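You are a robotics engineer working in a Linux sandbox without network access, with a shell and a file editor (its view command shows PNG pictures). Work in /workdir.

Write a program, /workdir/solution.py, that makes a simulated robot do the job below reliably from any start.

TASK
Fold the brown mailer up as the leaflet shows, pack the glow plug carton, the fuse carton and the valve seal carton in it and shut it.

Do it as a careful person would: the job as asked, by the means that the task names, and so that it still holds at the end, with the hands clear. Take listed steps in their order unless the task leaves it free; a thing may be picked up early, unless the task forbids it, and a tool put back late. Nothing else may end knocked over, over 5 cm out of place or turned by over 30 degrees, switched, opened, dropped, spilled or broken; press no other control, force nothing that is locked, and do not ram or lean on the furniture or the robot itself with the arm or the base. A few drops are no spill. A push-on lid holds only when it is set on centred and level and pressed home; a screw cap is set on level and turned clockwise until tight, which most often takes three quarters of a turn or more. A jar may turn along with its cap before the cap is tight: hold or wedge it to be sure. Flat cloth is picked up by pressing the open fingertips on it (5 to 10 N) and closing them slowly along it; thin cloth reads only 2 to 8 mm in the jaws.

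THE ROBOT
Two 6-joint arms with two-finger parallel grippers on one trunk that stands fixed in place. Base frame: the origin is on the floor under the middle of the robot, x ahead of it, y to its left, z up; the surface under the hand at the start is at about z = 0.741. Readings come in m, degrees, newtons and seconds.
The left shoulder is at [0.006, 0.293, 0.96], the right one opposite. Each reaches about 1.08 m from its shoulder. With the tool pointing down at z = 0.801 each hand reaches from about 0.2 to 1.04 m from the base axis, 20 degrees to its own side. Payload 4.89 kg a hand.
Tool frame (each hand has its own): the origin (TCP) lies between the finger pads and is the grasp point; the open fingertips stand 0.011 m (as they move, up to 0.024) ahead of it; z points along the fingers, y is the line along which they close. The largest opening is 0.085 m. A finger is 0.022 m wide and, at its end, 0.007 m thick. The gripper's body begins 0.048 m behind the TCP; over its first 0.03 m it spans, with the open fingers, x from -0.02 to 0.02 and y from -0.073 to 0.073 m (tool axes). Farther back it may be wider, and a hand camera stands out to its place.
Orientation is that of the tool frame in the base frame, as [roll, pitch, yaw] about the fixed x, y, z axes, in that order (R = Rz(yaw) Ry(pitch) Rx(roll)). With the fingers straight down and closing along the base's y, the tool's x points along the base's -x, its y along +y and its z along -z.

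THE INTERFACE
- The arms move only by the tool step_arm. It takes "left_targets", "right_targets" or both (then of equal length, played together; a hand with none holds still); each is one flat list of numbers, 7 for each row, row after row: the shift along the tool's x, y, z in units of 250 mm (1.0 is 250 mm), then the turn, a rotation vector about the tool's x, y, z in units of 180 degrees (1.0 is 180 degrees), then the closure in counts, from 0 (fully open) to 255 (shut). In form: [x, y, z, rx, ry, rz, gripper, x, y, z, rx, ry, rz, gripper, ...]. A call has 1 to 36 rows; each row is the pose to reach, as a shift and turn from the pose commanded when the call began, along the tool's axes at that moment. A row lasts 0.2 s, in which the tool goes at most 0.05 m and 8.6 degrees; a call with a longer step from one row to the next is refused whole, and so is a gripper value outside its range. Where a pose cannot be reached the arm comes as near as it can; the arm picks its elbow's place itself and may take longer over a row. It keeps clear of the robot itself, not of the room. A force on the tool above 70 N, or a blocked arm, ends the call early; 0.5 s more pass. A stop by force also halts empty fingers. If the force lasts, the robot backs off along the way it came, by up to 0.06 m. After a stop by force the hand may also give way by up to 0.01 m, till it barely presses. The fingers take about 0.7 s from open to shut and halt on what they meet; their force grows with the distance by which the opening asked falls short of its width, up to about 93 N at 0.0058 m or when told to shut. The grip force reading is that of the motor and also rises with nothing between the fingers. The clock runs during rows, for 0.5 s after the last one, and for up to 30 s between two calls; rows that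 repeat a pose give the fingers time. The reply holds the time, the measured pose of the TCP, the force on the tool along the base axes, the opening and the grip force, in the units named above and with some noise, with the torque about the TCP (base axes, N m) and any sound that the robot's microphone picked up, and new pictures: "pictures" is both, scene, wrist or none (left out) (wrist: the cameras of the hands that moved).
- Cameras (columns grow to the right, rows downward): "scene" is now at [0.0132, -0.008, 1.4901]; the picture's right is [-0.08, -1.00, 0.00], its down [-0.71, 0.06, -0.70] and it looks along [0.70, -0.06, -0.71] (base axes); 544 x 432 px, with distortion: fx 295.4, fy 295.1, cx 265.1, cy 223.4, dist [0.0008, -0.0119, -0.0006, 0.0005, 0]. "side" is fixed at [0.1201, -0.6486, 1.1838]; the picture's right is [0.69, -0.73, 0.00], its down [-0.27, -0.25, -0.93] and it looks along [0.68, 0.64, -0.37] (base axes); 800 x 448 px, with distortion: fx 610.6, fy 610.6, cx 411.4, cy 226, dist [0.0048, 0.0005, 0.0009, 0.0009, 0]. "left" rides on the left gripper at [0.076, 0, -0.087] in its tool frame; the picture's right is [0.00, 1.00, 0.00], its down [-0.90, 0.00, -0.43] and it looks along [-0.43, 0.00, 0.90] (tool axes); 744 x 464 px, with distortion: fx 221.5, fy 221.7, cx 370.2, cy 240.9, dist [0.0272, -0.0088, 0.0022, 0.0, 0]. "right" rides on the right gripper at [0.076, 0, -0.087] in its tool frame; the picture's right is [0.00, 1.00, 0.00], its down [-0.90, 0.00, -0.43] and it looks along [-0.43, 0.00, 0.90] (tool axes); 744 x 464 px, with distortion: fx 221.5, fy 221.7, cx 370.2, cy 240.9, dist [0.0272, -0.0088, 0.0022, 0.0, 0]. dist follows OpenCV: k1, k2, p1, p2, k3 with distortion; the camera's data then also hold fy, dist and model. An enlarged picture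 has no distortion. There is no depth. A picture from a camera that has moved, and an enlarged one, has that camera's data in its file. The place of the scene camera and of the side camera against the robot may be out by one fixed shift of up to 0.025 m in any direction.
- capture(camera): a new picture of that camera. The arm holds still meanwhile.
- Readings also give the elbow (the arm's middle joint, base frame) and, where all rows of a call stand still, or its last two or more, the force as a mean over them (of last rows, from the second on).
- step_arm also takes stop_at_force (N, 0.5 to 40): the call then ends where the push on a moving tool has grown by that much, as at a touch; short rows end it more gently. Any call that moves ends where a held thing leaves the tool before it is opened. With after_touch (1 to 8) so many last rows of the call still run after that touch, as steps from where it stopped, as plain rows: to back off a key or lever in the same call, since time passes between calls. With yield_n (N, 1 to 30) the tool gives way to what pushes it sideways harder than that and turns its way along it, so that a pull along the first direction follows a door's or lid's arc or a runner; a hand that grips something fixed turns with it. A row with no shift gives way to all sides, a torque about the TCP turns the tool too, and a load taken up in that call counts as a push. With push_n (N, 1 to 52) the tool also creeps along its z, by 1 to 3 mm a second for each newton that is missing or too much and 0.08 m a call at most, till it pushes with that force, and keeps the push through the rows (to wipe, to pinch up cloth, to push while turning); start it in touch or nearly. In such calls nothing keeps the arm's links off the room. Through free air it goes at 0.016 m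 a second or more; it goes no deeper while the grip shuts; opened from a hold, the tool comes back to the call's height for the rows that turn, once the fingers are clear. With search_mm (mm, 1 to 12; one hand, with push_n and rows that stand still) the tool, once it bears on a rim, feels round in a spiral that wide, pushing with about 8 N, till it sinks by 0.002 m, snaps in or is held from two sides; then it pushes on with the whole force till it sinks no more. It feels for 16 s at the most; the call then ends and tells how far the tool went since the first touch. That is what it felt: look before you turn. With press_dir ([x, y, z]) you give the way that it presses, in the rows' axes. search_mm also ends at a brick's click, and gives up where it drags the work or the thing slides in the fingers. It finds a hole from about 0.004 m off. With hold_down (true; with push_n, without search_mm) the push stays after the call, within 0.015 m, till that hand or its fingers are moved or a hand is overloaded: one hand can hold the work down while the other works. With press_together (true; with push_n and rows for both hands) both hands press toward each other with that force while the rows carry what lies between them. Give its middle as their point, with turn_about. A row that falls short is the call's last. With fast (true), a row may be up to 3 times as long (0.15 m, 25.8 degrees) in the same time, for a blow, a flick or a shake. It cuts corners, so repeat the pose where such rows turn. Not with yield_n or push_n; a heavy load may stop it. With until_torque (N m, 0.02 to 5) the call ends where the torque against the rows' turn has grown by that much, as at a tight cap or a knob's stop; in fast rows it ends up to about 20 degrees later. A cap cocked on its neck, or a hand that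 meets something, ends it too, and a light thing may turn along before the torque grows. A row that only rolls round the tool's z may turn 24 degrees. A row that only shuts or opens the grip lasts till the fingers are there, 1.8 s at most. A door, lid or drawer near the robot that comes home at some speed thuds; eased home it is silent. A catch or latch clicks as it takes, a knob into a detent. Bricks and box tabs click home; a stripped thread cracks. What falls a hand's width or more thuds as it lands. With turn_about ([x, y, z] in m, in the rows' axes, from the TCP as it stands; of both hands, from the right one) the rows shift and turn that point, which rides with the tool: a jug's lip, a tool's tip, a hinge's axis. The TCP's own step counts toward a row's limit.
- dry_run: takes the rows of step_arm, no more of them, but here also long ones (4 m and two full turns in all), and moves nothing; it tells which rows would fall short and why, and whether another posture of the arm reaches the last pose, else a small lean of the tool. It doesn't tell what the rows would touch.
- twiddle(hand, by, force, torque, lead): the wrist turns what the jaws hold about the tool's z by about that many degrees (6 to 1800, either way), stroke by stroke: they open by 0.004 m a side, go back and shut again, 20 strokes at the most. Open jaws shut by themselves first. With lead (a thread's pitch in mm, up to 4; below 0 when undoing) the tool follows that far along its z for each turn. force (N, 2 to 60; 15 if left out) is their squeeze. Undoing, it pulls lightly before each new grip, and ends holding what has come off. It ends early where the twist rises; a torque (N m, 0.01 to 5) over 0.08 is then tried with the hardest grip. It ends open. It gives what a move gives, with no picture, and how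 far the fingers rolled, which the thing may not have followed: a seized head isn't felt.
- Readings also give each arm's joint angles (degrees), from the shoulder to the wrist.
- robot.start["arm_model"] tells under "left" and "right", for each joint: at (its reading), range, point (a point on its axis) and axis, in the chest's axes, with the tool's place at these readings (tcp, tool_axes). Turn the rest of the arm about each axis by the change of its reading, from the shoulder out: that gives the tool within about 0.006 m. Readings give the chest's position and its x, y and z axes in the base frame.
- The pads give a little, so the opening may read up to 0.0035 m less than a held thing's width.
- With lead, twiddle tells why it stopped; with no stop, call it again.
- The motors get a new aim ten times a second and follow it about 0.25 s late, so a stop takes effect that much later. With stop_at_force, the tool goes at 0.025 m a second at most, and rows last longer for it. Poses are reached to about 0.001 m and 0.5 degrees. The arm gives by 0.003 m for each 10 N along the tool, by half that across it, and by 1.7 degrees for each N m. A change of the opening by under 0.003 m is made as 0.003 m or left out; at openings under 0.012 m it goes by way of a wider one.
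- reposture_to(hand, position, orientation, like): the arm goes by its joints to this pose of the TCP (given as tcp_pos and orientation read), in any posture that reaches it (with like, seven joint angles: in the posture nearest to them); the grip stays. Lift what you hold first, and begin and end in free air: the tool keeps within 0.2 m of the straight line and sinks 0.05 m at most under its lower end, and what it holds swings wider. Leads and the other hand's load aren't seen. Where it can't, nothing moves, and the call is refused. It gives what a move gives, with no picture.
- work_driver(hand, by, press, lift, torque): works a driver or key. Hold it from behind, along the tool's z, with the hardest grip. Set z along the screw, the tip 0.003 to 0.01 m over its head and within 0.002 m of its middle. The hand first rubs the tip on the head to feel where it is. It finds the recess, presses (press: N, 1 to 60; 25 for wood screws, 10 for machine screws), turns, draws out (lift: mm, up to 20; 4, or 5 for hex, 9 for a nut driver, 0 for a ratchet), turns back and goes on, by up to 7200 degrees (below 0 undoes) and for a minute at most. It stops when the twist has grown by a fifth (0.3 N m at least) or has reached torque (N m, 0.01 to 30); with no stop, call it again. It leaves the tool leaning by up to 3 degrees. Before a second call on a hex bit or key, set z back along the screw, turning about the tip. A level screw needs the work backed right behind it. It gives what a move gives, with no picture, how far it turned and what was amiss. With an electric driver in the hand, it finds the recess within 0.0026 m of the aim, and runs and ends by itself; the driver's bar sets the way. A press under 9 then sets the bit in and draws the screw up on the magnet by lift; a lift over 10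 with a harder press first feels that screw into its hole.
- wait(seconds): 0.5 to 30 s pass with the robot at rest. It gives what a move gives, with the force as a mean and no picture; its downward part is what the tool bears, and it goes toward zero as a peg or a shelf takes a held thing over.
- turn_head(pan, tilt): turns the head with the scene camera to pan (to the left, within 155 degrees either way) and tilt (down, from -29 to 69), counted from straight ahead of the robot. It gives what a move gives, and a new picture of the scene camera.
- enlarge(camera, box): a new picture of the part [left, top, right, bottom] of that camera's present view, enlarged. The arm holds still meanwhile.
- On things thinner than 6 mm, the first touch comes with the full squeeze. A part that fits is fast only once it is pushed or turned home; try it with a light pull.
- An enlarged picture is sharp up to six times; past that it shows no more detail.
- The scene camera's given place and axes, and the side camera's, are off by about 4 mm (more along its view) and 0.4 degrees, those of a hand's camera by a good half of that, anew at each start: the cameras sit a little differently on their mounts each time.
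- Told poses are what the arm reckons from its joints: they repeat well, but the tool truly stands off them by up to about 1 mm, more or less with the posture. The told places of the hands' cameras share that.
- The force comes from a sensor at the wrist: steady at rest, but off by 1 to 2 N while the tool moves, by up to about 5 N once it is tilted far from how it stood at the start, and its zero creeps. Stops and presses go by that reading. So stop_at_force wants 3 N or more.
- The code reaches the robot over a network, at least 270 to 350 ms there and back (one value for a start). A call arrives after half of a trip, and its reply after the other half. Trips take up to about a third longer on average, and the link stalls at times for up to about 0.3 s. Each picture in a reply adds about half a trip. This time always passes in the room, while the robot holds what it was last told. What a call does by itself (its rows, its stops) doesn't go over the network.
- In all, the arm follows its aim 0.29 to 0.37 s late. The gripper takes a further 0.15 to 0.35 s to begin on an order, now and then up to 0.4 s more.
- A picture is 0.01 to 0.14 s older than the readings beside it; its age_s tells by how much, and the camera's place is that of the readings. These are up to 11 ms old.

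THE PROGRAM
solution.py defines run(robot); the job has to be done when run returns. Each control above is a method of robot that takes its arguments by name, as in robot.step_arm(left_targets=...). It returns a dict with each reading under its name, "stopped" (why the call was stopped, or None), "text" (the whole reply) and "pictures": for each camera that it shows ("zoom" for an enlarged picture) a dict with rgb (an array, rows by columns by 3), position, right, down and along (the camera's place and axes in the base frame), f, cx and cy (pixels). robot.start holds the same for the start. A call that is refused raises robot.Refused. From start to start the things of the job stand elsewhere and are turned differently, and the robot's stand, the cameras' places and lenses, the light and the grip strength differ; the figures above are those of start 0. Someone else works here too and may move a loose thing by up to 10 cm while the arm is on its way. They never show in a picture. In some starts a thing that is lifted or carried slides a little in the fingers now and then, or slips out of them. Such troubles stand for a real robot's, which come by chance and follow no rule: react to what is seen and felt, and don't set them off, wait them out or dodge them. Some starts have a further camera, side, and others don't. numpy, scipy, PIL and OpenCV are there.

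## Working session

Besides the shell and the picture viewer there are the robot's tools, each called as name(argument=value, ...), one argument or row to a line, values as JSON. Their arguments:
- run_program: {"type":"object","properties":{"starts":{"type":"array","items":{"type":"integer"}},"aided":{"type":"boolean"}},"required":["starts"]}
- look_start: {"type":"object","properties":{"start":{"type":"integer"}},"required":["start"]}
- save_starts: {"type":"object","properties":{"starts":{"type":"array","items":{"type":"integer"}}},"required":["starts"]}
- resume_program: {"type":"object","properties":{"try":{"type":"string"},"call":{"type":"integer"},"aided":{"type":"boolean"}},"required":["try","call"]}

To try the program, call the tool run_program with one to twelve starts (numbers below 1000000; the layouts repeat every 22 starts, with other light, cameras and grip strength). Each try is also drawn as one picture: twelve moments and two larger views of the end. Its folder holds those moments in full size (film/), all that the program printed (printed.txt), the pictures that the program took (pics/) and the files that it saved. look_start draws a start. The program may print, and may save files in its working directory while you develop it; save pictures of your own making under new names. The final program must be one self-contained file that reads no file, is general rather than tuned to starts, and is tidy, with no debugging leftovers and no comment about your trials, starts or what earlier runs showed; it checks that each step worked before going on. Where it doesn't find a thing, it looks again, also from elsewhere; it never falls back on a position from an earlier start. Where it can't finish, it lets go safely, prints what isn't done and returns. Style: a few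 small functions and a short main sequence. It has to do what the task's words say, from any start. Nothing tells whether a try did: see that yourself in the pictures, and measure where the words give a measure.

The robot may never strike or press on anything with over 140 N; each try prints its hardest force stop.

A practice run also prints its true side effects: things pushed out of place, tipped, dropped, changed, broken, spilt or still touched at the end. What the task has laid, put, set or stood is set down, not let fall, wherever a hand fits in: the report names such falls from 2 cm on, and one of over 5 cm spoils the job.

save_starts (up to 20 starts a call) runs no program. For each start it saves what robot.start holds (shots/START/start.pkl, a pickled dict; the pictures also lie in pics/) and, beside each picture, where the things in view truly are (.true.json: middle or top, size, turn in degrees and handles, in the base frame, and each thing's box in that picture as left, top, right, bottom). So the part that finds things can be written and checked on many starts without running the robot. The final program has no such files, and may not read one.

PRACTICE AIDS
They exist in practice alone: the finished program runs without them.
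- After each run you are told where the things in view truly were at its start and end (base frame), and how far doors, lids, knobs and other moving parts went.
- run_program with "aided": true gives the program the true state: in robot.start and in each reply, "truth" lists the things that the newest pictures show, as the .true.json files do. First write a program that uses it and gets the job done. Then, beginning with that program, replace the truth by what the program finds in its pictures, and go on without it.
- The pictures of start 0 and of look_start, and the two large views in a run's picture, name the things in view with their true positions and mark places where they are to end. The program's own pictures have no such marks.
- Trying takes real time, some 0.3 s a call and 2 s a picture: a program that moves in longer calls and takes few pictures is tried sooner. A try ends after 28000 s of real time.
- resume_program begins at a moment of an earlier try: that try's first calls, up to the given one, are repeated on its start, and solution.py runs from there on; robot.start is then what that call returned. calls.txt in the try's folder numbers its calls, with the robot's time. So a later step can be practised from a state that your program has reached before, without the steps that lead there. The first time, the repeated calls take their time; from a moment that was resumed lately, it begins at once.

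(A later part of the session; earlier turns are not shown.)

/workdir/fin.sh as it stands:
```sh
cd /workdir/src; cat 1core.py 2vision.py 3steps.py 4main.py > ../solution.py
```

```bash
cd /workdir && ls && tail -40 solution.py && grep -n "def press_wall" -A45 src/3steps.py
```

```text
base.py
chk.py
ex.sh
fin.sh
geo.py
last.sh
lg.sh
main.py
mk.sh
model.py
off.py
old
old_base.py
pics
raw.sh
runs
shotlib.py
shots
solution.py
src
start0
steps.py
tmp
tools.py
vis.py
z.sh
def dev_measure(C,views,*rest):
    if len(views)==1: shots('carton',C)
    q=plain_measure(C,views,*rest); t=truth().get(C.name+' carton'); e=''
    if t: e=vec(*C.local(vec(*t['centre'])*1000)[:2],wrap(C.yaw-t['yaw']+90*(C.name!='fuse'),180),*(C.shape-vec(*t['size'])[[0,1,2] if C.name=='fuse' else [1,0,2]]*1000))
    log('   carton',C.name,DEV['box'].local(C.origin)[:2].round(),round(C.yaw-DEV['box'].yaw),C.shape,f'q{q:.2f} err',e); return q
Carton.measure=dev_measure
plain_area=Carton.area_in
def dev_area(C,*a):
    r=plain_area(C,*a)
    if r>5: log('   carton',C.name,'area in box',round(r))
    return r
Carton.area_in=dev_area
plain_feel=feel
def feel(*a):
    h=plain_feel(*a); log('   felt height',round(h,1)); return h
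STAGES='clear_way raise_walls prepare_sides close_sides pack fold_lid_flaps shut'.split()
RESUME=None
def staged(name):
    plain=globals()[name]
    def f(box,*rest):
        A=box.arms; keep=A.robot,A.reading; A.robot=None; A.reading={k:v for k,v in A.reading.items() if k not in('pictures','truth')}
        for c in A.cameras.values(): c.last.rgb=c.last.rgb[...,:0].copy()
        with open(f'state_{name}{2 if DEV.get("stage")==name else ""}.pkl','wb') as out: pickle.dump((DEV['call'],box),out)
        A.robot,A.reading=keep; log(DEV['call'],'==== STAGE',name); DEV['stage']=name
        return plain(box,*rest)
    globals()[name]=f
for _n in STAGES: staged(_n)
import types; _m=sys.modules['sol']=types.ModuleType('sol')
for _n,_c in list(globals().items()):
    if isinstance(_c,type) and _c.__module__==Counted.__module__ and _c is not Counted: _c.__module__='sol'; setattr(_m,_n,_c)
def resumed(robot):
    import base64
    DEV['call'],box=pickle.loads(base64.b64decode(RESUME[2])); box.arms.robot=robot; assert abs(robot.start.get('clock',0)-box.arms.reading['clock'])<8 or 'clock' not in robot.start; DEV.update(box=box)
    for n in STAGES[STAGES.index(RESUME[0]):STAGES.index(RESUME[1])+1]: persist(globals()[n],box)
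job=run
def run(robot):
    try: (resumed if RESUME else job)(Counted(robot))
    except Exception: print(traceback.format_exc()[-700:])
    B=DEV['box']; print(DEV.get('stage'),DEV['call'],DEV['worst'],*[f'{short(n)}={a:.0f}' for n,a in B.folds.items() if abs(a-92)>8 and n!='floor'])
RESUME=('close_sides','close_sides','gASV9xcAAAAAAABLx4wDc29slIwGTWFpbGVylJOUKYGUfZQojARhcm1zlGgAjARBcm1zlJOUKYGUfZQojAVyb2JvdJROjAdyZWFkaW5nlH2UKIwHc3RvcHBlZJROjAR0ZXh0lFhsAwAAY2xvY2s6IDQxMy40CmxlZnRfdGNwX3BvczogWzAuNjA2OCwgMC4yMjUyLCAwLjk3NzhdCmxlZnRfb3JpZW50YXRpb246IFsxNzkuOCwgMTUuMSwgLTE3OS44XQpsZWZ0X2Z0X2ZvcmNlOiBbMC42LCAwLjIsIC0wLjFdCmxlZnRfbWVhbiBmb3JjZTogWzAuNDMsIDAuNTMsIC0wLjE0XQpsZWZ0X2Z0X3RvcnF1ZTogWy0wLjA4LCAwLjA2LCAtMC4wMV0KbGVmdF9ncmlwcGVyX3dpZHRoOiAwLjA0CmxlZnRfZ3Jhc3BfZm9yY2U6IDAuMQpsZWZ0X2pvaW50IGFuZ2xlczogWzcuMiwgOS4xLCAwLjAsIDExMC42LCAxMzQuNiwgOTIuMSwgNy4xXQpsZWZ0X2VsYm93OiBbMC4xMjYsIDAuNDA1LCAxLjM4MDFdCnJpZ2h0X3RjcF9wb3M6IFswLjUyNTMsIC0wLjMwOTMsIDAuOTc5M10KcmlnaHRfb3JpZW50YXRpb246IFsxNzkuOSwgMTUuMiwgLTE4MC4wXQpyaWdodF9mdF9mb3JjZTogWzAuMywgLTAuMiwgLTAuMl0KcmlnaHRfbWVhbiBmb3JjZTogWzAuNTgsIC0wLjMzLCAtMC42XQpyaWdodF9mdF90b3JxdWU6IFswLjAyLCAwLjAxLCAtMC4wM10KcmlnaHRfZ3JpcHBlcl93aWR0aDogMC4wCnJpZ2h0X2dyYXNwX2ZvcmNlOiAzMS4xCnJpZ2h0X2pvaW50IGFuZ2xlczogWy0zLjQsIC01LjYsIDAuMCwgMTI1LjYsIDEzNS4yLCA4OS4wLCAtMy4zXQpyaWdodF9lbGJvdzogWzAuMDE5MSwgLTAuNDEwOSwgMS4zODNdCmxlZnQgam9pbnRzIGFsbG93IGEgdHVybiBhYm91dCB0aGUgdG9vbCdzIHogb2Y6IFsxODAuMCwgLTE2MC4wXQpjaGVzdCBwb3NpdGlvbjogWy0wLjAsIDAuMDAwMiwgMC45Nl0KY2hlc3QgYXhlczogW1sxLjAsIDAuMCwgMC4wXSwgWzAuMCwgMS4wLCAwLjBdLCBbMC4wLCAwLjAsIDEuMF1dCmhlYWQgcGFuLCB0aWx0OiBbLTEwLjgsIDUwLjldlIwFY2xvY2uUR0B51mZmZmZmjAxsZWZ0X3RjcF9wb3OUXZQoRz/jaufVZs9CRz/M01qFh5PeRz/vSiM5wOvuZYwQbGVmdF9vcmllbnRhdGlvbpRdlChHQGZ5mZmZmZpHQC4zMzMzMzNHwGZ5mZmZmZpljA1sZWZ0X2Z0X2ZvcmNllF2UKEc/4zMzMzMzM0c/yZmZmZmZmke/uZmZmZmZmmWMD2xlZnRfbWVhbiBmb3JjZZRdlChHP9uFHrhR64VHP+D1wo9cKPZHv8HrhR64UexljA5sZWZ0X2Z0X3RvcnF1ZZRdlChHv7R64UeuFHtHP664UeuFHrhHv4R64UeuFHtljBJsZWZ0X2dyaXBwZXJfd2lkdGiURz+keuFHrhR7jBBsZWZ0X2dyYXNwX2ZvcmNllEc/uZmZmZmZmowRbGVmdF9qb2ludCBhbmdsZXOUXZQoR0AczMzMzMzNR0AiMzMzMzMzRwAAAAAAAAAAR0BbpmZmZmZmR0Bg0zMzMzMzR0BXBmZmZmZmR0AcZmZmZmZmZYwKbGVmdF9lbGJvd5RdlChHP8AgxJul41RHP9nrhR64UexHP/YU47zTWoZljA1yaWdodF90Y3BfcG9zlF2UKEc/4M9B8hLXc0e/08uSOinHekc/71Zs9B8hLWWMEXJpZ2h0X29yaWVudGF0aW9ulF2UKEdAZnzMzMzMzUdALmZmZmZmZkfAZoAAAAAAAGWMDnJpZ2h0X2Z0X2ZvcmNllF2UKEc/0zMzMzMzM0e/y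ZmZmZmZmke/yZmZmZmZmmWMEHJpZ2h0X21lYW4gZm9yY2WUXZQoRz/ij1wo9cKPR7/VHrhR64UfR7/jMzMzMzMzZYwPcmlnaHRfZnRfdG9ycXVllF2UKEc/lHrhR64Ue0c/hHrhR64Ue0e/nrhR64UeuGWME3JpZ2h0X2dyaXBwZXJfd2lkdGiURwAAAAAAAAAAjBFyaWdodF9ncmFzcF9mb3JjZZRHQD8ZmZmZmZqMEnJpZ2h0X2pvaW50IGFuZ2xlc5RdlChHwAszMzMzMzNHwBZmZmZmZmZHAAAAAAAAAABHQF9mZmZmZmZHQGDmZmZmZmZHQFZAAAAAAABHwApmZmZmZmZljAtyaWdodF9lbGJvd5RdlChHP5OO801qFh5Hv9pML4N7SiNHP/YgxJul41RljC5sZWZ0IGpvaW50cyBhbGxvdyBhIHR1cm4gYWJvdXQgdGhlIHRvb2wncyB6IG9mlF2UKEdAZoAAAAAAAEfAZAAAAAAAAGWMDmNoZXN0IHBvc2l0aW9ulF2UKEeAAAAAAAAAAEc/Kjbi6xxDLUc/7rhR64UeuGWMCmNoZXN0IGF4ZXOUXZQoXZQoRz/wAAAAAAAARwAAAAAAAAAARwAAAAAAAAAAZV2UKEcAAAAAAAAAAEc/8AAAAAAAAEcAAAAAAAAAAGVdlChHAAAAAAAAAABHAAAAAAAAAABHP/AAAAAAAABlZYwOaGVhZCBwYW4sIHRpbHSUXZQoR8AlmZmZmZmaR0BJczMzMzMzZYwEY2FsbJRLxHWMBmNsaWNrc5RLAIwEZ29hbJR9lCiMBGxlZnSUjBZudW1weS5fY29yZS5tdWx0aWFycmF5lIwMX3JlY29uc3RydWN0lJOUjAVudW1weZSMB25kYXJyYXmUk5RLAIWUQwFilIeUUpQoSwFLA4WUaESMBWR0eXBllJOUjAJmOJSJiIeUUpQoSwOMATyUTk5OSv////9K/////0sAdJRiiUMYZmZmZmb2gkBnZmZmZiZsQGZmZmZmjo5AlHSUYmhDaEZLAIWUaEiHlFKUKEsBSwNLA4aUaFCJQ0hYZfuFGuXuv0m3EPCvBXK/LJXhrtqr0D8wkBjpq5trv0w1Tsrf/+8/SbcQ8K8Fcj+WKkUaG6zQvzCQGOmrm2s/WGX7hRrl7r+UdJRiaEGMBnNjYWxhcpSTlGhQQwgAAAAAAABEQJSGlFKUh5SMBXJpZ2h0lGhDaEZLAIWUaEiHlFKUKEsBSwOFlGhQiUMYNDMzMzNvgEAAAAAAAFhzwJqZmZmZlY5AlHSUYmhDaEZLAIWUaEiHlFKUKEsBSwNLA4aUaFCJQ0gYfntFauHuv45Dn7Vb/T2/7UkfcrPH0D8AAAAAAAehvGSOTM78/+8/9OslEHCYXD/bKugetcfQvwZZH9pXmFs/TDJjMGfh7r+UdJRiaFxoUEMIAAAAAAAAAACUhpRSlIeUdYwIdW5sb2FkZWSUfZQoaEBHP9MzMzMzMzNoYUc/5mZmZmZmZnWMB2dyaXBwZWSUfZSMB2NhbWVyYXOUfZQojAVzY2VuZZRoAIwGQ2FtZXJhlJOUKYGUfZQoaAVoCIwEbmFtZZRoeIwEY2FzdJRoQ2hGSwCFlGhIh5RSlChLAUsDhZRoTYwCZjSUiYiHlFKUKEsDaFFOTk5K/////0r/////SwB0lGKJQwy8uHU/AlOHPwzlez+UdJRijAVlcnJvcpRoQ2hGSwCFlGhIh5RSlChLAUsGhZRoUIlDML0mEwPNgizA9eXu60jGHUAFOet4rbIgQNiW0OH7WOK/eJi+oWYE3b86rvAIx6K1v5R0lGKMBGxhc3SUaACMBFZpZXeUk5QpgZR9lCiMBmNhbWVyYZRoe4wDcmdilGhDaEZLAIWUaEiHlFKUKEsBTbABTSACSwCHlGiFiUMAlHSUYowIcG9zaXRpb26UaENoRksAhZRoSIeUUpQoSwFLA4WUaFCJQxhnZmZmZmYUQM3MzMzMTDHAzMzMzMwil0CUdJRijARheGVzlGhDaEZLAIWUaEiHlFKUKEsBSwNLA4aUaFCJQ0i94xQdyeXHvxpR2ht8Yei/m1Wfq63Y4z+P5PIf0m/vv3/7OnDOiMI/WMoyxLEuvr8AAAAAAAAAAKTfvg6cM+S/GeJYF7fR6L+UdJRijAVmb2NhbJRoQ2hGSwCFlGhIh5RSlChLAUsChZRoUIlDEM3MzMzM1HBAAAAAAADQcECUdJRijAZjZW50cmWUaENoRksAhZRoSIeUUpQoSwFLAoWUaFCJQxCamZmZmZFwQM3MzMzM7GtAlHSUYowKZGlzdG9ydGlvbpRoQ2hGSwCFlGhIh5RSlChLAUsFhZRoUIlDKC1DHOviNko/dEaU9gZfiL9hMlUwKqlDv/yp8dJNY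kA/AAAAAAAAAACUdJRidWJ1YmhAaHopgZR9lChoBWgIaH1oQGh+aENoRksAhZRoSIeUUpQoSwFLA4WUaIWJQwxb/IM/lCh4P3bVfz+UdJRiaIloQ2hGSwCFlGhIh5RSlChLAUsGhZRoUIlDMFVTRk+6F/a/0Tg66Dhx879eSJ0C/L73v23cyuSSjMY/87V2eR23yr/ryH6YIuGEv5R0lGJokGiSKYGUfZQoaJVowGiWaENoRksAhZRoSIeUUpQoSwFN0AFN6AJLAIeUaIWJaJt0lGJonWhDaEZLAIWUaEiHlFKUKEsBSwOFlGhQiUMYZ2ZmZmb+f0AAAAAAACBsQAAAAAAATJBAlHSUYmikaENoRksAhZRoSIeUUpQoSwFLA0sDhpRoUIlDSEhQ/Bhz13K/5/up8dJN6D9VMCqpE9DkPwAAAAAAAPA/L26jAbwFYj8vbqMBvAVyP8WPMXctIV8/VTAqqRPQ5D/n+6nx0k3ov5R0lGJoq2hDaEZLAIWUaEiHlFKUKEsBSwKFlGhQiUMQAAAAAACwa0BmZmZmZrZrQJR0lGJosmhDaEZLAIWUaEiHlFKUKEsBSwKFlGhQiUMQMzMzMzMjd0DNzMzMzBxuQJR0lGJouWhDaEZLAIWUaEiHlFKUKEsBSwWFlGhQiUMoXwfOGVHamz8vbqMBvAWCvy9uowG8BWI/AAAAAAAAAAAAAAAAAAAAAJR0lGJ1YnViaGFoeimBlH2UKGgFaAhofWhhaH5oQ2hGSwCFlGhIh5RSlChLAUsDhZRohYlDDDf8gj8EJYE/dK53P5R0lGJoiWhDaEZLAIWUaEiHlFKUKEsBSwaFlGhQiUMwF6RQJ5zpzz8L03EKMLD9v19tRPN3MPm/fCIiHXtsoL+0m1ev0vXSPy+McrwAxdI/lHSUYmiQaJIpgZR9lCholWjzaJZoQ2hGSwCFlGhIh5RSlChLAU3QAU3oAksAh5RohYlom3SUYmidaENoRksAhZRoSIeUUpQoSwFLA4WUaFCJQxjNzMzMzOx6QDMzMzMzS3PAzczMzMxSkECUdJRiaKRoQ2hGSwCFlGhIh5RSlChLAUsDSwOGlGhQiUNIkst/SL99Xb9O0ZFc/kPoP5VliGNd3OQ/AAAAAAAA8D+Sy39Iv31dP8e6uI0G8EY/YTJVMCqpQ7+VZYhjXdzkP07RkVz+Q+i/lHSUYmiraENoRksAhZRoSIeUUpQoSwFLAoWUaFCJQxAAAAAAALBrQGZmZmZmtmtAlHSUYmiyaENoRksAhZRoSIeUUpQoSwFLAoWUaFCJQxAzMzMzMyN3QM3MzMzMHG5AlHSUYmi5aENoRksAhZRoSIeUUpQoSwFLBYWUaFCJQyhfB84ZUdqbPy9uowG8BYK/L26jAbwFYj8AAAAAAAAAAAAAAAAAAAAAlHSUYnVidWJ1dWKMBm9yaWdpbpRoQ2hGSwCFlGhIh5RSlChLAUsDhZRoUIlDGMxFp9ZbtoRAiaswcP1FRsDLwvc88PqGQJR0lGKMA3lhd5RoXGhQQwhcgCmaRoxXwJSGlFKUjAVzY2FsZZRoXGhQQwgtgpcDLuXvP5SGlFKUjAVzaGFwZZR9lCiMBWZsb29ylEcAAAAAAAAAAIwKZnJvbnQgd2FsbJRoXGhQQwhAhBGnn5RQQJSGlFKUjAliYWNrIHdhbGyUaFxoUEMIhI+mnWY0T0CUhpRSlIwDbGlklGhcaFBDCCDb/kM2ggJAlIaUUpSMCXR1Y2sgZmxhcJRHAAAAAAAAAACMDmxlZnQgZnJvbnQgZWFylGhcaFBDCIakBPIBj1NAlIaUUpSMDWxlZnQgYmFjayBlYXKUaFxoUEMIreE/taFhU0CUhpRSlIwPbGVmdCBvdXRlciB3YWxslGhcaFBDCDPJjlcyEURAlIaUUpSMDWxlZnQgd2FsbCB0b3CURwAAAAAAAAAAjA9sZWZ0IGlubmVyIHdhbGyURwAAAAAAAAAAjA1sZWZ0IGxpZCB3aW5nlEcAAAAAAAAAAIwPcmlnaHQgZnJvbnQgZWFylGhcaFBDCIUVp8jYX1NAlIaUUpSMDnJpZ2h0IGJhY2sgZWFylGhcaFBDCM38ZFY+1lNAlIaUUpSMEHJpZ2h0IG91dGVyIHdhbGyUaFxoUEMIIRXNJPMfRECUhpRSlIwOcmlnaHQgd2FsbCB0b3CURwAAAAAAAAAAjBByaWdodCBpbm5lciB3YWxslEcAAAAAAAAAAIwOcmlnaHQgbGlkIHdpbmeURwAAAAAAAAAAdYwFbG9vc2WUj5QojA9yaWdodCBmcm9udCBlYXKUakABAACMDnJpZ2h0IGJhY2sgZWFylGo8AQAAjA1sZWZ0IGJhY2sgZWFylIwObGVmdCBmcm9udCBlYXKUjBByaWdod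CBvdXRlciB3YWxslGo4AQAAjA9sZWZ0IG91dGVyIHdhbGyUkIwGbG9ja2VklI+UjAV0YWJsZZRoAIwFVGFibGWUk5QpgZR9lChoBWgIaiYBAABoQ2hGSwCFlGhIh5RSlChLAUsDhZRoUIlDGKxgAqzLy4FAoFvix48JMcDLwvc88PqGQJR0lGJqLQEAAGhcaFBDCMnLherjglfAlIaUUpRqMQEAAEsBajUBAABoQ2hGSwCFlGhIh5RSlChLAUsDhZRoUIlDGNcobYnU+YHA2mRsrrRqg0DqYlRE1sqGQJR0lGJ1YowHY2FydG9uc5RdlChoAIwGQ2FydG9ulJOUKYGUfZQoaAVoCGomAQAAaENoRksAhZRoSIeUUpQoSwFLA4WUaFCJQxisS3BWEoSHQPVQxwQSGnNAy8L3PPD6hkCUdJRiai0BAABoXGhQQwgHYLdpo4BVQJSGlFKUajEBAABLAWh9jAlnbG93IHBsdWeUjANodWWUSzCMCXRvbGVyYW5jZZRLFYwFdml2aWSURz/gAAAAAAAAS1+GlIwFdXN1YWyUSx5LaksSh5SMBHNpZGWUSwCMBnBhY2tlZJSJajUBAABoQ2hGSwCFlGhIh5RSlChLAUsDhZRoUIlDGBR0ryLXJj9AvUY3p3fKW0C7MlvovXYyQJR0lGJ1YmqEAQAAKYGUfZQoaAVoCGomAQAAaENoRksAhZRoSIeUUpQoSwFLA4WUaFCJQxgy1ZVrYDeGQFqPeBiY/3zAy8L3PPD6hkCUdJRiai0BAABoXGhQQwgVJ3rT7qNQwJSGlFKUajEBAABLAWh9jARmdXNllGqRAQAASwJqkgEAAEsVapMBAABHP9AAAAAAAABLKIaUapUBAABLRkstSxCHlGqXAQAASwFqmAEAAIlqNQEAAGhDaEZLAIWUaEiHlFKUKEsBSwOFlGhQiUMY0t7dIL3EUEC4+9Cj42JFQKDhsTctuy9AlHSUYnViaoQBAAApgZR9lChoBWgIaiYBAABoQ2hGSwCFlGhIh5RSlChLAUsDhZRoUIlDGGI3nsRfY4pAuOPVsQETesDLwvc88PqGQJR0lGJqLQEAAGhcaFBDCFcFc4S3gTzAlIaUUpRqMQEAAEsBaH2MCnZhbHZlIHNlYWyUapEBAABLgmqSAQAASy1qkwEAAEc/0AAAAAAAAEsUhpRqlQEAAEsySz5LEYeUapcBAABK/////2qYAQAAiWo1AQAAaENoRksAhZRoSIeUUpQoSwFLA4WUaFCJQxjVZGo/LlZHQK3VMRT40kxAV/wq+nDqMECUdJRidWJldWKGlC4=')
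413:def press_wall(box, hand, opening, force):
414-    """Slide the jaws down the double wall till the hand bears on its top."""
415-    box.arms.jaws(hand, opening)
416-    box.arms.tare(hand)
417-    for height in range(11, -12, -4):
418-        if box.arms.load(hand) < force:
419-            box.go(hand, on_wall(hand, height, opening), step=2)
420-    box.go(hand, on_wall(hand, 15, opening), step=5)
421-
422-
423-def latch_side(box, hand):
424-    """Work the wall's two tabs into their slots with a light pinch and press them home. Tells whether both clicked."""
425-    arms = box.arms
426-    latched = arms.clicks + 2
427-    for _ in range(6):
428-        if arms.clicks < latched and flatten_side(box, hand):
429-            press_wall(box, hand, arms.opening(hand) - 50 / max(arms.squeeze(hand), 20), 45)
430-    if arms.clicks >= latched:
431-        press_wall(box, hand, 13, 35)
432-    opening = 24 if arms.clicks >= latched else 70
433-    box.go(hand, on_wall(hand, 17, 24), on_wall(hand, 30, opening), step=5)
434-    box.go(hand, on_wall(hand, 90, opening), step=15)
435-    park(box, hand)
436-    return arms.clicks >= latched
437-
438-
439-def close_side(box, hand):
440-    flap = hand + " outer wall"
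441-    box.look({flap: box.folds[flap]})
442-    roll_side(box, hand)
443-    clicked = latch_side(box, hand)
444-    wall = {f"{hand} {part}": 90 for part in SIDE_PARTS}
445-    box.expect(wall, loose=False)
446-    box.expect({"front wall": 88, "back wall": 88})
447-    box.look({flap: 90})
448-    if not clicked or box.folds[flap] < 80:
449-        raise Unfinished(f"the {hand} wall is not locked")
450-    box.expect(wall, loose=False)
451-    box.locked.add(hand)
452-
453-
454-def close_right_side(box):
455-    draw_walls_up(box, "left")
456-    box.expect({"front wall": 83, "back wall": 85})
457-    close_side(box, "right")
458-    release(box, "left")
```

resume_program(
  try="104_start300026",
  call=199,
  aided=true,
)

```text
start 300026: the program ran to its end; ended at 578 s after 86 calls; force stops 0; side effects: none; picture: runs/105_start300026/film.png
truly, at the start (base frame, m): brown mailer middle [0.759, -0.114, 0.737], turned -104.0 degrees; glow plug carton middle [0.75, 0.249, 0.744], turned -100.0 degrees; brown mailer inside top [0.762, -0.115, 0.738], turned -104.0 degrees; fuse carton middle [0.71, -0.464, 0.743], turned 113.0 degrees; valve seal carton middle [0.843, -0.417, 0.744], turned 62.0 degrees; brown mailer right inner wall middle [0.707, -0.316, 0.737], turned to 0.0 degrees (shut 90.0, open 0.0); brown mailer left front ear middle [0.701, 0.024, 0.737], turned to -0.0 degrees (shut 90.0, open 0.0); brown mailer right wall top middle [0.716, -0.28, 0.737], turned to 0.0 degrees (shut 90.0, open 0.0); brown mailer front wall middle [0.671, -0.092, 0.737], turned to 0.0 degrees (shut 90.0, open 0.0); brown mailer right front ear middle [0.642, -0.209, 0.737], turned to -0.0 degrees (shut 90.0, open 0.0); brown mailer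 right outer wall middle [0.726, -0.243, 0.737], turned to -0.0 degrees (shut 90.0, open 0.0); brown mailer left outer wall middle [0.791, 0.014, 0.737], turned to -0.0 degrees (shut 90.0, open 0.0); brown mailer left wall top middle [0.801, 0.051, 0.737], turned to 0.0 degrees (shut 90.0, open 0.0); brown mailer left inner wall middle [0.81, 0.087, 0.737], turned to 0.0 degrees (shut 90.0, open 0.0); brown mailer right back ear middle [0.816, -0.253, 0.737], turned to 0.0 degrees (shut 90.0, open 0.0); brown mailer left back ear middle [0.875, -0.02, 0.737], turned to 0.0 degrees (shut 90.0, open 0.0)
truly, at the end (base frame, m): brown mailer middle [0.664, -0.045, 0.737], turned -94.0 degrees; glow plug carton middle [0.754, 0.306, 0.744], turned -4.0 degrees; brown mailer inside top [0.668, -0.045, 0.738], turned -94.0 degrees; fuse carton middle [0.71, -0.464, 0.743], turned 113.0 degrees; valve seal carton middle [0.843, -0.417, 0.744], turned 62.0 degrees; brown mailer right lid wing middle [0.714, -0.162, 0.861], turned to 1.3 degrees (shut 90.0, open 0.0); brown mailer left lid wing middle [0.732, 0.063, 0.861], turned to -0.6 degrees (shut 90.0, open 0.0); brown mailer right wall top middle [0.657, -0.14, 0.806], turned to 92.3 degrees (shut 90.0, open 0.0); brown mailer left wall top middle [0.672, 0.05, 0.806], turned to 93.3 degrees (shut 90.0, open 0.0); brown mailer left front ear middle [0.64, 0.053, 0.77], turned to 89.5 degrees (shut 90.0, open 0.0); brown mailer right outer wall middle [0.657, -0.143, 0.772], turned to 89.6 degrees (shut 90.0, open 0.0); brown mailer right front ear middle [0.625, -0.137, 0.77], turned to 89.5 degrees (shut 90.0, open 0.0); brown mailer left outer wall middle [0.672, 0.054, 0.772], turned to 89.6 degrees (shut 90.0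, open 0.0); brown mailer right inner wall middle [0.657, -0.136, 0.772], turned to 87.1 degrees (shut 90.0, open 0.0); brown mailer left inner wall middle [0.672, 0.046, 0.772], turned to 86.1 degrees (shut 90.0, open 0.0); brown mailer right back ear middle [0.689, -0.142, 0.77], turned to 89.5 degrees (shut 90.0, open 0.0)
truly, parts that move: brown mailer right inner wall turns from 90 (shut) to 0 (open) degrees: 0 at the start, 0 to 114.9 on the way, 87.1 at the end; brown mailer left front ear turns from 90 (shut) to 0 (open) degrees: -0 at the start, -0 to 153.1 on the way, 89.5 at the end; brown mailer right wall top turns from 90 (shut) to 0 (open) degrees: 0 at the start, 0 to 94.5 on the way, 92.3 at the end; brown mailer front wall turns from 90 (shut) to 0 (open) degrees: 0 at the start, -3.7 to 133.2 on the way, 89.4 at the end; brown mailer right front ear turns from 90 (shut) to 0 (open) degrees: -0 at the start, -0 to 150.1 on the way, 89.5 at the end; brown mailer right outer wall turns from 90 (shut) to 0 (open) degrees: -0 at the start, -0 to 90.4 on the way, 89.6 at the end; brown mailer left outer wall turns from 90 (shut) to 0 (open) degrees: -0 at the start, -0 to 90.4 on the way, 89.6 at the end; brown mailer left wall top turns from 90 (shut) to 0 (open) degrees: 0 at the start, 0 to 94.3 on the way, 93.3 at the end
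close_sides 285 [1.1 1.1 0.4] l=-2 tf=0 llw=0 rlw=0
```

```bash
cd /workdir && cp -r src old/src_105 && sh fin.sh && wc solution.py && awk 'length>120' solution.py | wc -l && grep -n "open(\|truth\|pickle\|DEV\|log(" solution.py | head; python3 -c "import ast;ast.parse(open('solution.py').read())"; tail -60 solution.py
```

```text
 1464  7947 65460 solution.py
0
502:        light = np.log(8 + np.vstack([view.at(view.rgb, points).mean(axis=2) for view in views]))
    height = feel(box, "left", (0, -40, 72))
    release(box, "left")
    if height > 72:
        raise Unfinished("the lid stands ajar")


# ---------------------------------------------------------------- the job

def survey(box):
    """Find the blank and the table, and true the cameras on the blank's outline."""
    arms = box.arms
    look_round(arms, box.find_flat, "the mailer")
    hand = "left" if box.origin[1] > 0 else "right"
    box.origin[2] += feel(Frame(arms, box.origin, -90), hand, (0, 0, 0)) - CARD
    release(box, hand)
    views = look_round(arms, lambda views: box.follow(views) > 0.4, "the mailer")
    above = Frame(arms, (min(box.origin[0], 800), *box.origin[1:]), -90)
    above.move({hand: [((SIDE[hand] * 150, 0, 200), aim(15, 0, 0, SIDE[hand]), 85)] * 3 for hand in HANDS})
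    views += [arms.cameras[hand].view() for hand in HANDS]
    park(box, *HANDS)
    mounts = [unknown for camera in arms.cameras.values() for unknown in camera.unknowns()]
    box.fit(box.sights(views + box.views()), [(vars(box), "scale", 0.02), *mounts], blurs=(8, 4, 2, 1.5))
    box.table = Table(arms, (610, 0, box.origin[2]), -90)
    look_round(arms, box.table.find, "the table's edge")
    elbow_room = np.clip(box.table.origin[0] - 550, 0, 50)
    box.table.work_at(np.clip(box.origin[1], -elbow_room, elbow_room))
    box.cartons = [Carton(box.table, name) for name in CARTONS]


def raise_walls(box):
    until(lambda: box.folds["back wall"] > 64, lambda: fold_back_wall(box), "the back wall is not raised")
    until(lambda: box.folds["front wall"] > 62, lambda: fold_front_wall(box), "the front wall is not raised")


def persist(stage, box):
    """Do a stage; after a mishap let go, see how the mailer stands and go on from there."""
    for _ in range(2):
        try:
            return stage(box)
        except Unfinished as mishap:
            print(f"Trying again, since {mishap}.")
        let_go(box, *HANDS)
        look_round(box.arms, lambda views: box.follow(views, box.free_creases(), WIDE) > 0.3, "the mailer")
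    stage(box)


def run(robot):
    box = Mailer(Arms(robot), (830, 0, TABLE_HEIGHT))
    job = {"folding the mailer": (survey, clear_way, raise_walls, prepare_sides, close_sides),
           "packing the cartons": (pack,),
           "shutting the mailer": (fold_lid_flaps, shut)}
    try:
        for part in list(job):
            for stage in job[part]:
                persist(stage, box)
            del job[part]
    except (Unfinished, robot.Refused) as trouble:
        print(f"Not done: {', '.join(job)} ({trouble}).")
        with contextlib.suppress(Unfinished, robot.Refused):
            let_go(box, *HANDS)
```

run_program(
  starts=[400001,400002,400003,400004,400005,400006,400007,400008,400009,400010,400011],
)

```text
start 400001: the program ran to its end; ended at 1110 s after 540 calls; force stops 0; side effects: none; picture: runs/106_start400001/film.png
truly, at the start (base frame, m): brown mailer middle [0.776, -0.209, 0.731], turned -97.0 degrees; glow plug carton middle [0.943, 0.173, 0.739], turned -61.0 degrees; brown mailer inside top [0.78, -0.21, 0.733], turned -97.0 degrees; fuse carton middle [0.907, -0.453, 0.738], turned 67.0 degrees; valve seal carton middle [0.917, -0.569, 0.738], turned 129.0 degrees; brown mailer left front ear middle [0.701, -0.079, 0.731], turned to -0.0 degrees (shut 90.0, open 0.0); brown mailer left inner wall middle [0.801, -0.003, 0.731], turned to 0.0 degrees (shut 90.0, open 0.0); brown mailer left wall top middle [0.796, -0.04, 0.731], turned to 0.0 degrees (shut 90.0, open 0.0); brown mailer left outer wall middle [0.792, -0.077, 0.731], turned to -0.0 degrees (shut 90.0, open 0.0); brown mailer front wall middle [0.686, -0.198, 0.731], turned to 0.0 degrees (shut 90.0, open 0.0); brown mailer left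 back ear middle [0.879, -0.101, 0.731], turned to 0.0 degrees (shut 90.0, open 0.0); brown mailer back wall middle [0.866, -0.22, 0.731], turned to -0.0 degrees (shut 90.0, open 0.0); brown mailer right front ear middle [0.672, -0.318, 0.731], turned to -0.0 degrees (shut 90.0, open 0.0); brown mailer left lid wing middle [0.968, -0.119, 0.731], turned to 0.0 degrees (shut 90.0, open 0.0)
truly, at the end (base frame, m): brown mailer middle [0.756, 0.16, 0.731], turned -90.0 degrees; glow plug carton middle [0.795, 0.174, 0.742], turned -90.0 degrees; brown mailer inside top [0.76, 0.16, 0.733], turned -90.0 degrees; fuse carton middle [0.755, 0.125, 0.741], turned 90.0 degrees; valve seal carton middle [0.75, 0.206, 0.741], turned -179.0 degrees; brown mailer left wall top middle [0.756, 0.255, 0.8], turned to 90.5 degrees (shut 90.0, open 0.0); brown mailer right wall top middle [0.756, 0.064, 0.8], turned to 90.7 degrees (shut 90.0, open 0.0); brown mailer left front ear middle [0.724, 0.255, 0.765], turned to 89.5 degrees (shut 90.0, open 0.0); brown mailer left outer wall middle [0.756, 0.258, 0.766], turned to 89.6 degrees (shut 90.0, open 0.0); brown mailer right front ear middle [0.725, 0.065, 0.765], turned to 89.5 degrees (shut 90.0, open 0.0); brown mailer right outer wall middle [0.756, 0.061, 0.766], turned to 89.6 degrees (shut 90.0, open 0.0); brown mailer left inner wall middle [0.756, 0.251, 0.766], turned to 88.9 degrees (shut 90.0, open 0.0); brown mailer left lid wing middle [0.758, 0.245, 0.773], turned to 94.7 degrees (shut 90.0, open 0.0); brown mailer right inner wall middle [0.756, 0.068, 0.766], turned to 88.7 degrees (shut 90.0, open 0.0); brown mailer right lid wing middle [0.758, 0.075, 0.773], turned to 94.8 degrees (shut 90.0, open 0.0);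 brown mailer left back ear middle [0.787, 0.255, 0.764], turned to 89.5 degrees (shut 90.0, open 0.0)
truly, parts that move: brown mailer left front ear turns from 90 (shut) to 0 (open) degrees: -0 at the start, -0 to 150 on the way, 89.5 at the end; brown mailer left inner wall turns from 90 (shut) to 0 (open) degrees: 0 at the start, 0 to 120.8 on the way, 88.9 at the end; brown mailer left wall top turns from 90 (shut) to 0 (open) degrees: 0 at the start, 0 to 94.3 on the way, 90.5 at the end; brown mailer left outer wall turns from 90 (shut) to 0 (open) degrees: -0 at the start, -0 to 90.4 on the way, 89.6 at the end; brown mailer front wall turns from 90 (shut) to 0 (open) degrees: 0 at the start, -3.7 to 130.8 on the way, 89.3 at the end; brown mailer left back ear turns from 90 (shut) to 0 (open) degrees: 0 at the start, -20.6 to 150.6 on the way, 89.5 at the end; brown mailer back wall turns from 90 (shut) to 0 (open) degrees: -0 at the start, -0.7 to 144.5 on the way, 91 at the end; brown mailer right front ear turns from 90 (shut) to 0 (open) degrees: -0 at the start, -0 to 150.4 on the way, 89.5 at the end

start 400002: the program ran to its end; ended at 1068 s after 546 calls; force stops 0; side effects: none; picture: runs/106_start400002/film.png
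truly, at the start (base frame, m): brown mailer middle [0.74, -0.03, 0.737], turned -93.0 degrees; glow plug carton middle [0.949, 0.365, 0.745], turned -24.0 degrees; brown mailer inside top [0.744, -0.03, 0.739], turned -93.0 degrees; fuse carton middle [0.952, -0.38, 0.743], turned -20.0 degrees; valve seal carton middle [1.042, -0.184, 0.745], turned 166.0 degrees; brown mailer left inner wall middle [0.752, 0.178, 0.737], turned to 0.0 degrees (shut 90.0, open 0.0); brown mailer left wall top middle [0.75, 0.141, 0.737], turned to 0.0 degrees (shut 90.0, open 0.0); brown mailer left outer wall middle [0.748, 0.103, 0.737], turned to -0.0 degrees (shut 90.0, open 0.0); brown mailer left front ear middle [0.658, 0.095, 0.737], turned to -0.0 degrees (shut 90.0, open 0.0); brown mailer left back ear middle [0.837, 0.085, 0.737], turned to 0.0 degrees (shut 90.0, open 0.0); brown mailer right inner wall middle [0.729, -0.237, 0.737], turned to 0.0 degrees (shut 90.0, open 0.0); brown mailer right wall top middle [0.731, -0.2, 0.737], turned to 0.0 degrees (shut 90.0, open 0.0); brown mailer right front ear middle [0.644, -0.145, 0.737], turned to -0.0 degrees (shut 90.0, open 0.0); brown mailer right outer wall middle [0.733, -0.162, 0.737], turned to -0.0 degrees (shut 90.0, open 0.0); brown mailer front wall middle [0.65, -0.025, 0.737], turned to -0.0 degrees (shut 90.0, open 0.0); brown mailer left lid wing middle [0.927, 0.073, 0.737], turned to 0.0 degrees (shut 90.0, open 0.0)
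truly, at the end (base frame, m): brown mailer middle [0.776, 0.159, 0.737], turned -91.0 degrees; glow plug carton middle [0.816, 0.172, 0.748], turned -91.0 degrees; brown mailer inside top [0.78, 0.159, 0.739], turned -91.0 degrees; fuse carton middle [0.776, 0.125, 0.746], turned -91.0 degrees; valve seal carton middle [0.771, 0.204, 0.748], turned 179.0 degrees; brown mailer left wall top middle [0.777, 0.254, 0.806], turned to 90.7 degrees (shut 90.0, open 0.0); brown mailer right wall top middle [0.775, 0.064, 0.806], turned to 91.0 degrees (shut 90.0, open 0.0); brown mailer left front ear middle [0.745, 0.255, 0.771], turned to 89.5 degrees (shut 90.0, open 0.0); brown mailer left outer wall middle [0.777, 0.258, 0.772], turned to 89.6 degrees (shut 90.0, open 0.0); brown mailer right front ear middle [0.743, 0.064, 0.771], turned to 89.5 degrees (shut 90.0, open 0.0); brown mailer right outer wall middle [0.775, 0.061, 0.772], turned to 89.6 degrees (shut 90.0, open 0.0); brown mailer left inner wall middle [0.777, 0.251, 0.772], turned to 88.7 degrees (shut 90.0, open 0.0); brown mailer left lid wing middle [0.779, 0.244, 0.778], turned to 95.0 degrees (shut 90.0, open 0.0); brown mailer right inner wall middle [0.775, 0.068, 0.772], turned to 88.4 degrees (shut 90.0, open 0.0); brown mailer right lid wing middle [0.777, 0.075, 0.778], turned to 96.5 degrees (shut 90.0, open 0.0); brown mailer left back ear middle [0.808, 0.254, 0.77], turned to 89.5 degrees (shut 90.0, open 0.0)
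truly, parts that move: brown mailer left inner wall turns from 90 (shut) to 0 (open) degrees: 0 at the start, 0 to 111.6 on the way, 88.7 at the end; brown mailer left wall top turns from 90 (shut) to 0 (open) degrees: 0 at the start, 0 to 94.8 on the way, 90.7 at the end; brown mailer left outer wall turns from 90 (shut) to 0 (open) degrees: -0 at the start, -0 to 90.3 on the way, 89.6 at the end; brown mailer left front ear turns from 90 (shut) to 0 (open) degrees: -0 at the start, -0 to 150.9 on the way, 89.5 at the end; brown mailer left back ear turns from 90 (shut) to 0 (open) degrees: 0 at the start, -20.9 to 152.2 on the way, 89.5 at the end; brown mailer right inner wall turns from 90 (shut) to 0 (open) degrees: 0 at the start, 0 to 113.3 on the way, 88.4 at the end; brown mailer right wall top turns from 90 (shut) to 0 (open) degrees: 0 at the start, 0 to 94.4 on the way, 91 at the end; brown mailer right front ear turns from 90 (shut) to 0 (open) degrees: -0 at the start, -0 to 149.9 on the way, 89.5 at the end

start 400003: the program ran to its end; ended at 1173 s after 568 calls; force stops 0; side effects: none; picture: runs/106_start400003/film.png
truly, at the start (base frame, m): brown mailer middle [0.759, -0.09, 0.746], turned -64.0 degrees; glow plug carton middle [0.7, 0.256, 0.754], turned -106.0 degrees; brown mailer inside top [0.762, -0.088, 0.748], turned -64.0 degrees; fuse carton middle [0.729, -0.356, 0.752], turned -170.0 degrees; valve seal carton middle [1.036, -0.225, 0.753], turned -25.0 degrees; brown mailer right front ear middle [0.73, -0.237, 0.746], turned to -0.0 degrees (shut 90.0, open 0.0); brown mailer front wall middle [0.677, -0.129, 0.746], turned to 0.0 degrees (shut 90.0, open 0.0); brown mailer left inner wall middle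 [0.668, 0.098, 0.746], turned to 0.0 degrees (shut 90.0, open 0.0); brown mailer right wall top middle [0.833, -0.244, 0.746], turned to 0.0 degrees (shut 90.0, open 0.0); brown mailer right outer wall middle [0.816, -0.21, 0.746], turned to -0.0 degrees (shut 90.0, open 0.0); brown mailer right inner wall middle [0.849, -0.277, 0.746], turned to 0.0 degrees (shut 90.0, open 0.0); brown mailer left wall top middle [0.684, 0.064, 0.746], turned to 0.0 degrees (shut 90.0, open 0.0); brown mailer left outer wall middle [0.701, 0.03, 0.746], turned to -0.0 degrees (shut 90.0, open 0.0); brown mailer left front ear middle [0.626, -0.021, 0.746], turned to -0.0 degrees (shut 90.0, open 0.0); brown mailer left back ear middle [0.787, 0.057, 0.746], turned to 0.0 degrees (shut 90.0, open 0.0)
truly, at the end (base frame, m): brown mailer middle [0.73, 0.172, 0.746], turned -90.0 degrees; glow plug carton middle [0.771, 0.19, 0.757], turned 90.0 degrees; brown mailer inside top [0.734, 0.172, 0.748], turned -90.0 degrees; fuse carton middle [0.729, 0.137, 0.755], turned -90.0 degrees; valve seal carton middle [0.726, 0.217, 0.756], turned 0.0 degrees; brown mailer left wall top middle [0.73, 0.267, 0.815], turned to 90.8 degrees (shut 90.0, open 0.0); brown mailer right wall top middle [0.731, 0.077, 0.816], turned to 90.3 degrees (shut 90.0, open 0.0); brown mailer left front ear middle [0.698, 0.267, 0.78], turned to 89.5 degrees (shut 90.0, open 0.0); brown mailer right front ear middle [0.699, 0.077, 0.78], turned to 89.5 degrees (shut 90.0, open 0.0); brown mailer left outer wall middle [0.73, 0.27, 0.781], turned to 89.6 degrees (shut 90.0, open 0.0); brown mailer right outer wall middle [0.731, 0.073, 0.781], turned to 89.6 degrees (shut 90.0, open 0.0); brown mailer left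 inner wall middle [0.73, 0.263, 0.781], turned to 88.6 degrees (shut 90.0, open 0.0); brown mailer left lid wing middle [0.732, 0.257, 0.788], turned to 95.0 degrees (shut 90.0, open 0.0); brown mailer right inner wall middle [0.731, 0.08, 0.782], turned to 89.1 degrees (shut 90.0, open 0.0); brown mailer right lid wing middle [0.732, 0.087, 0.788], turned to 95.0 degrees (shut 90.0, open 0.0); brown mailer left back ear middle [0.761, 0.267, 0.779], turned to 89.5 degrees (shut 90.0, open 0.0)
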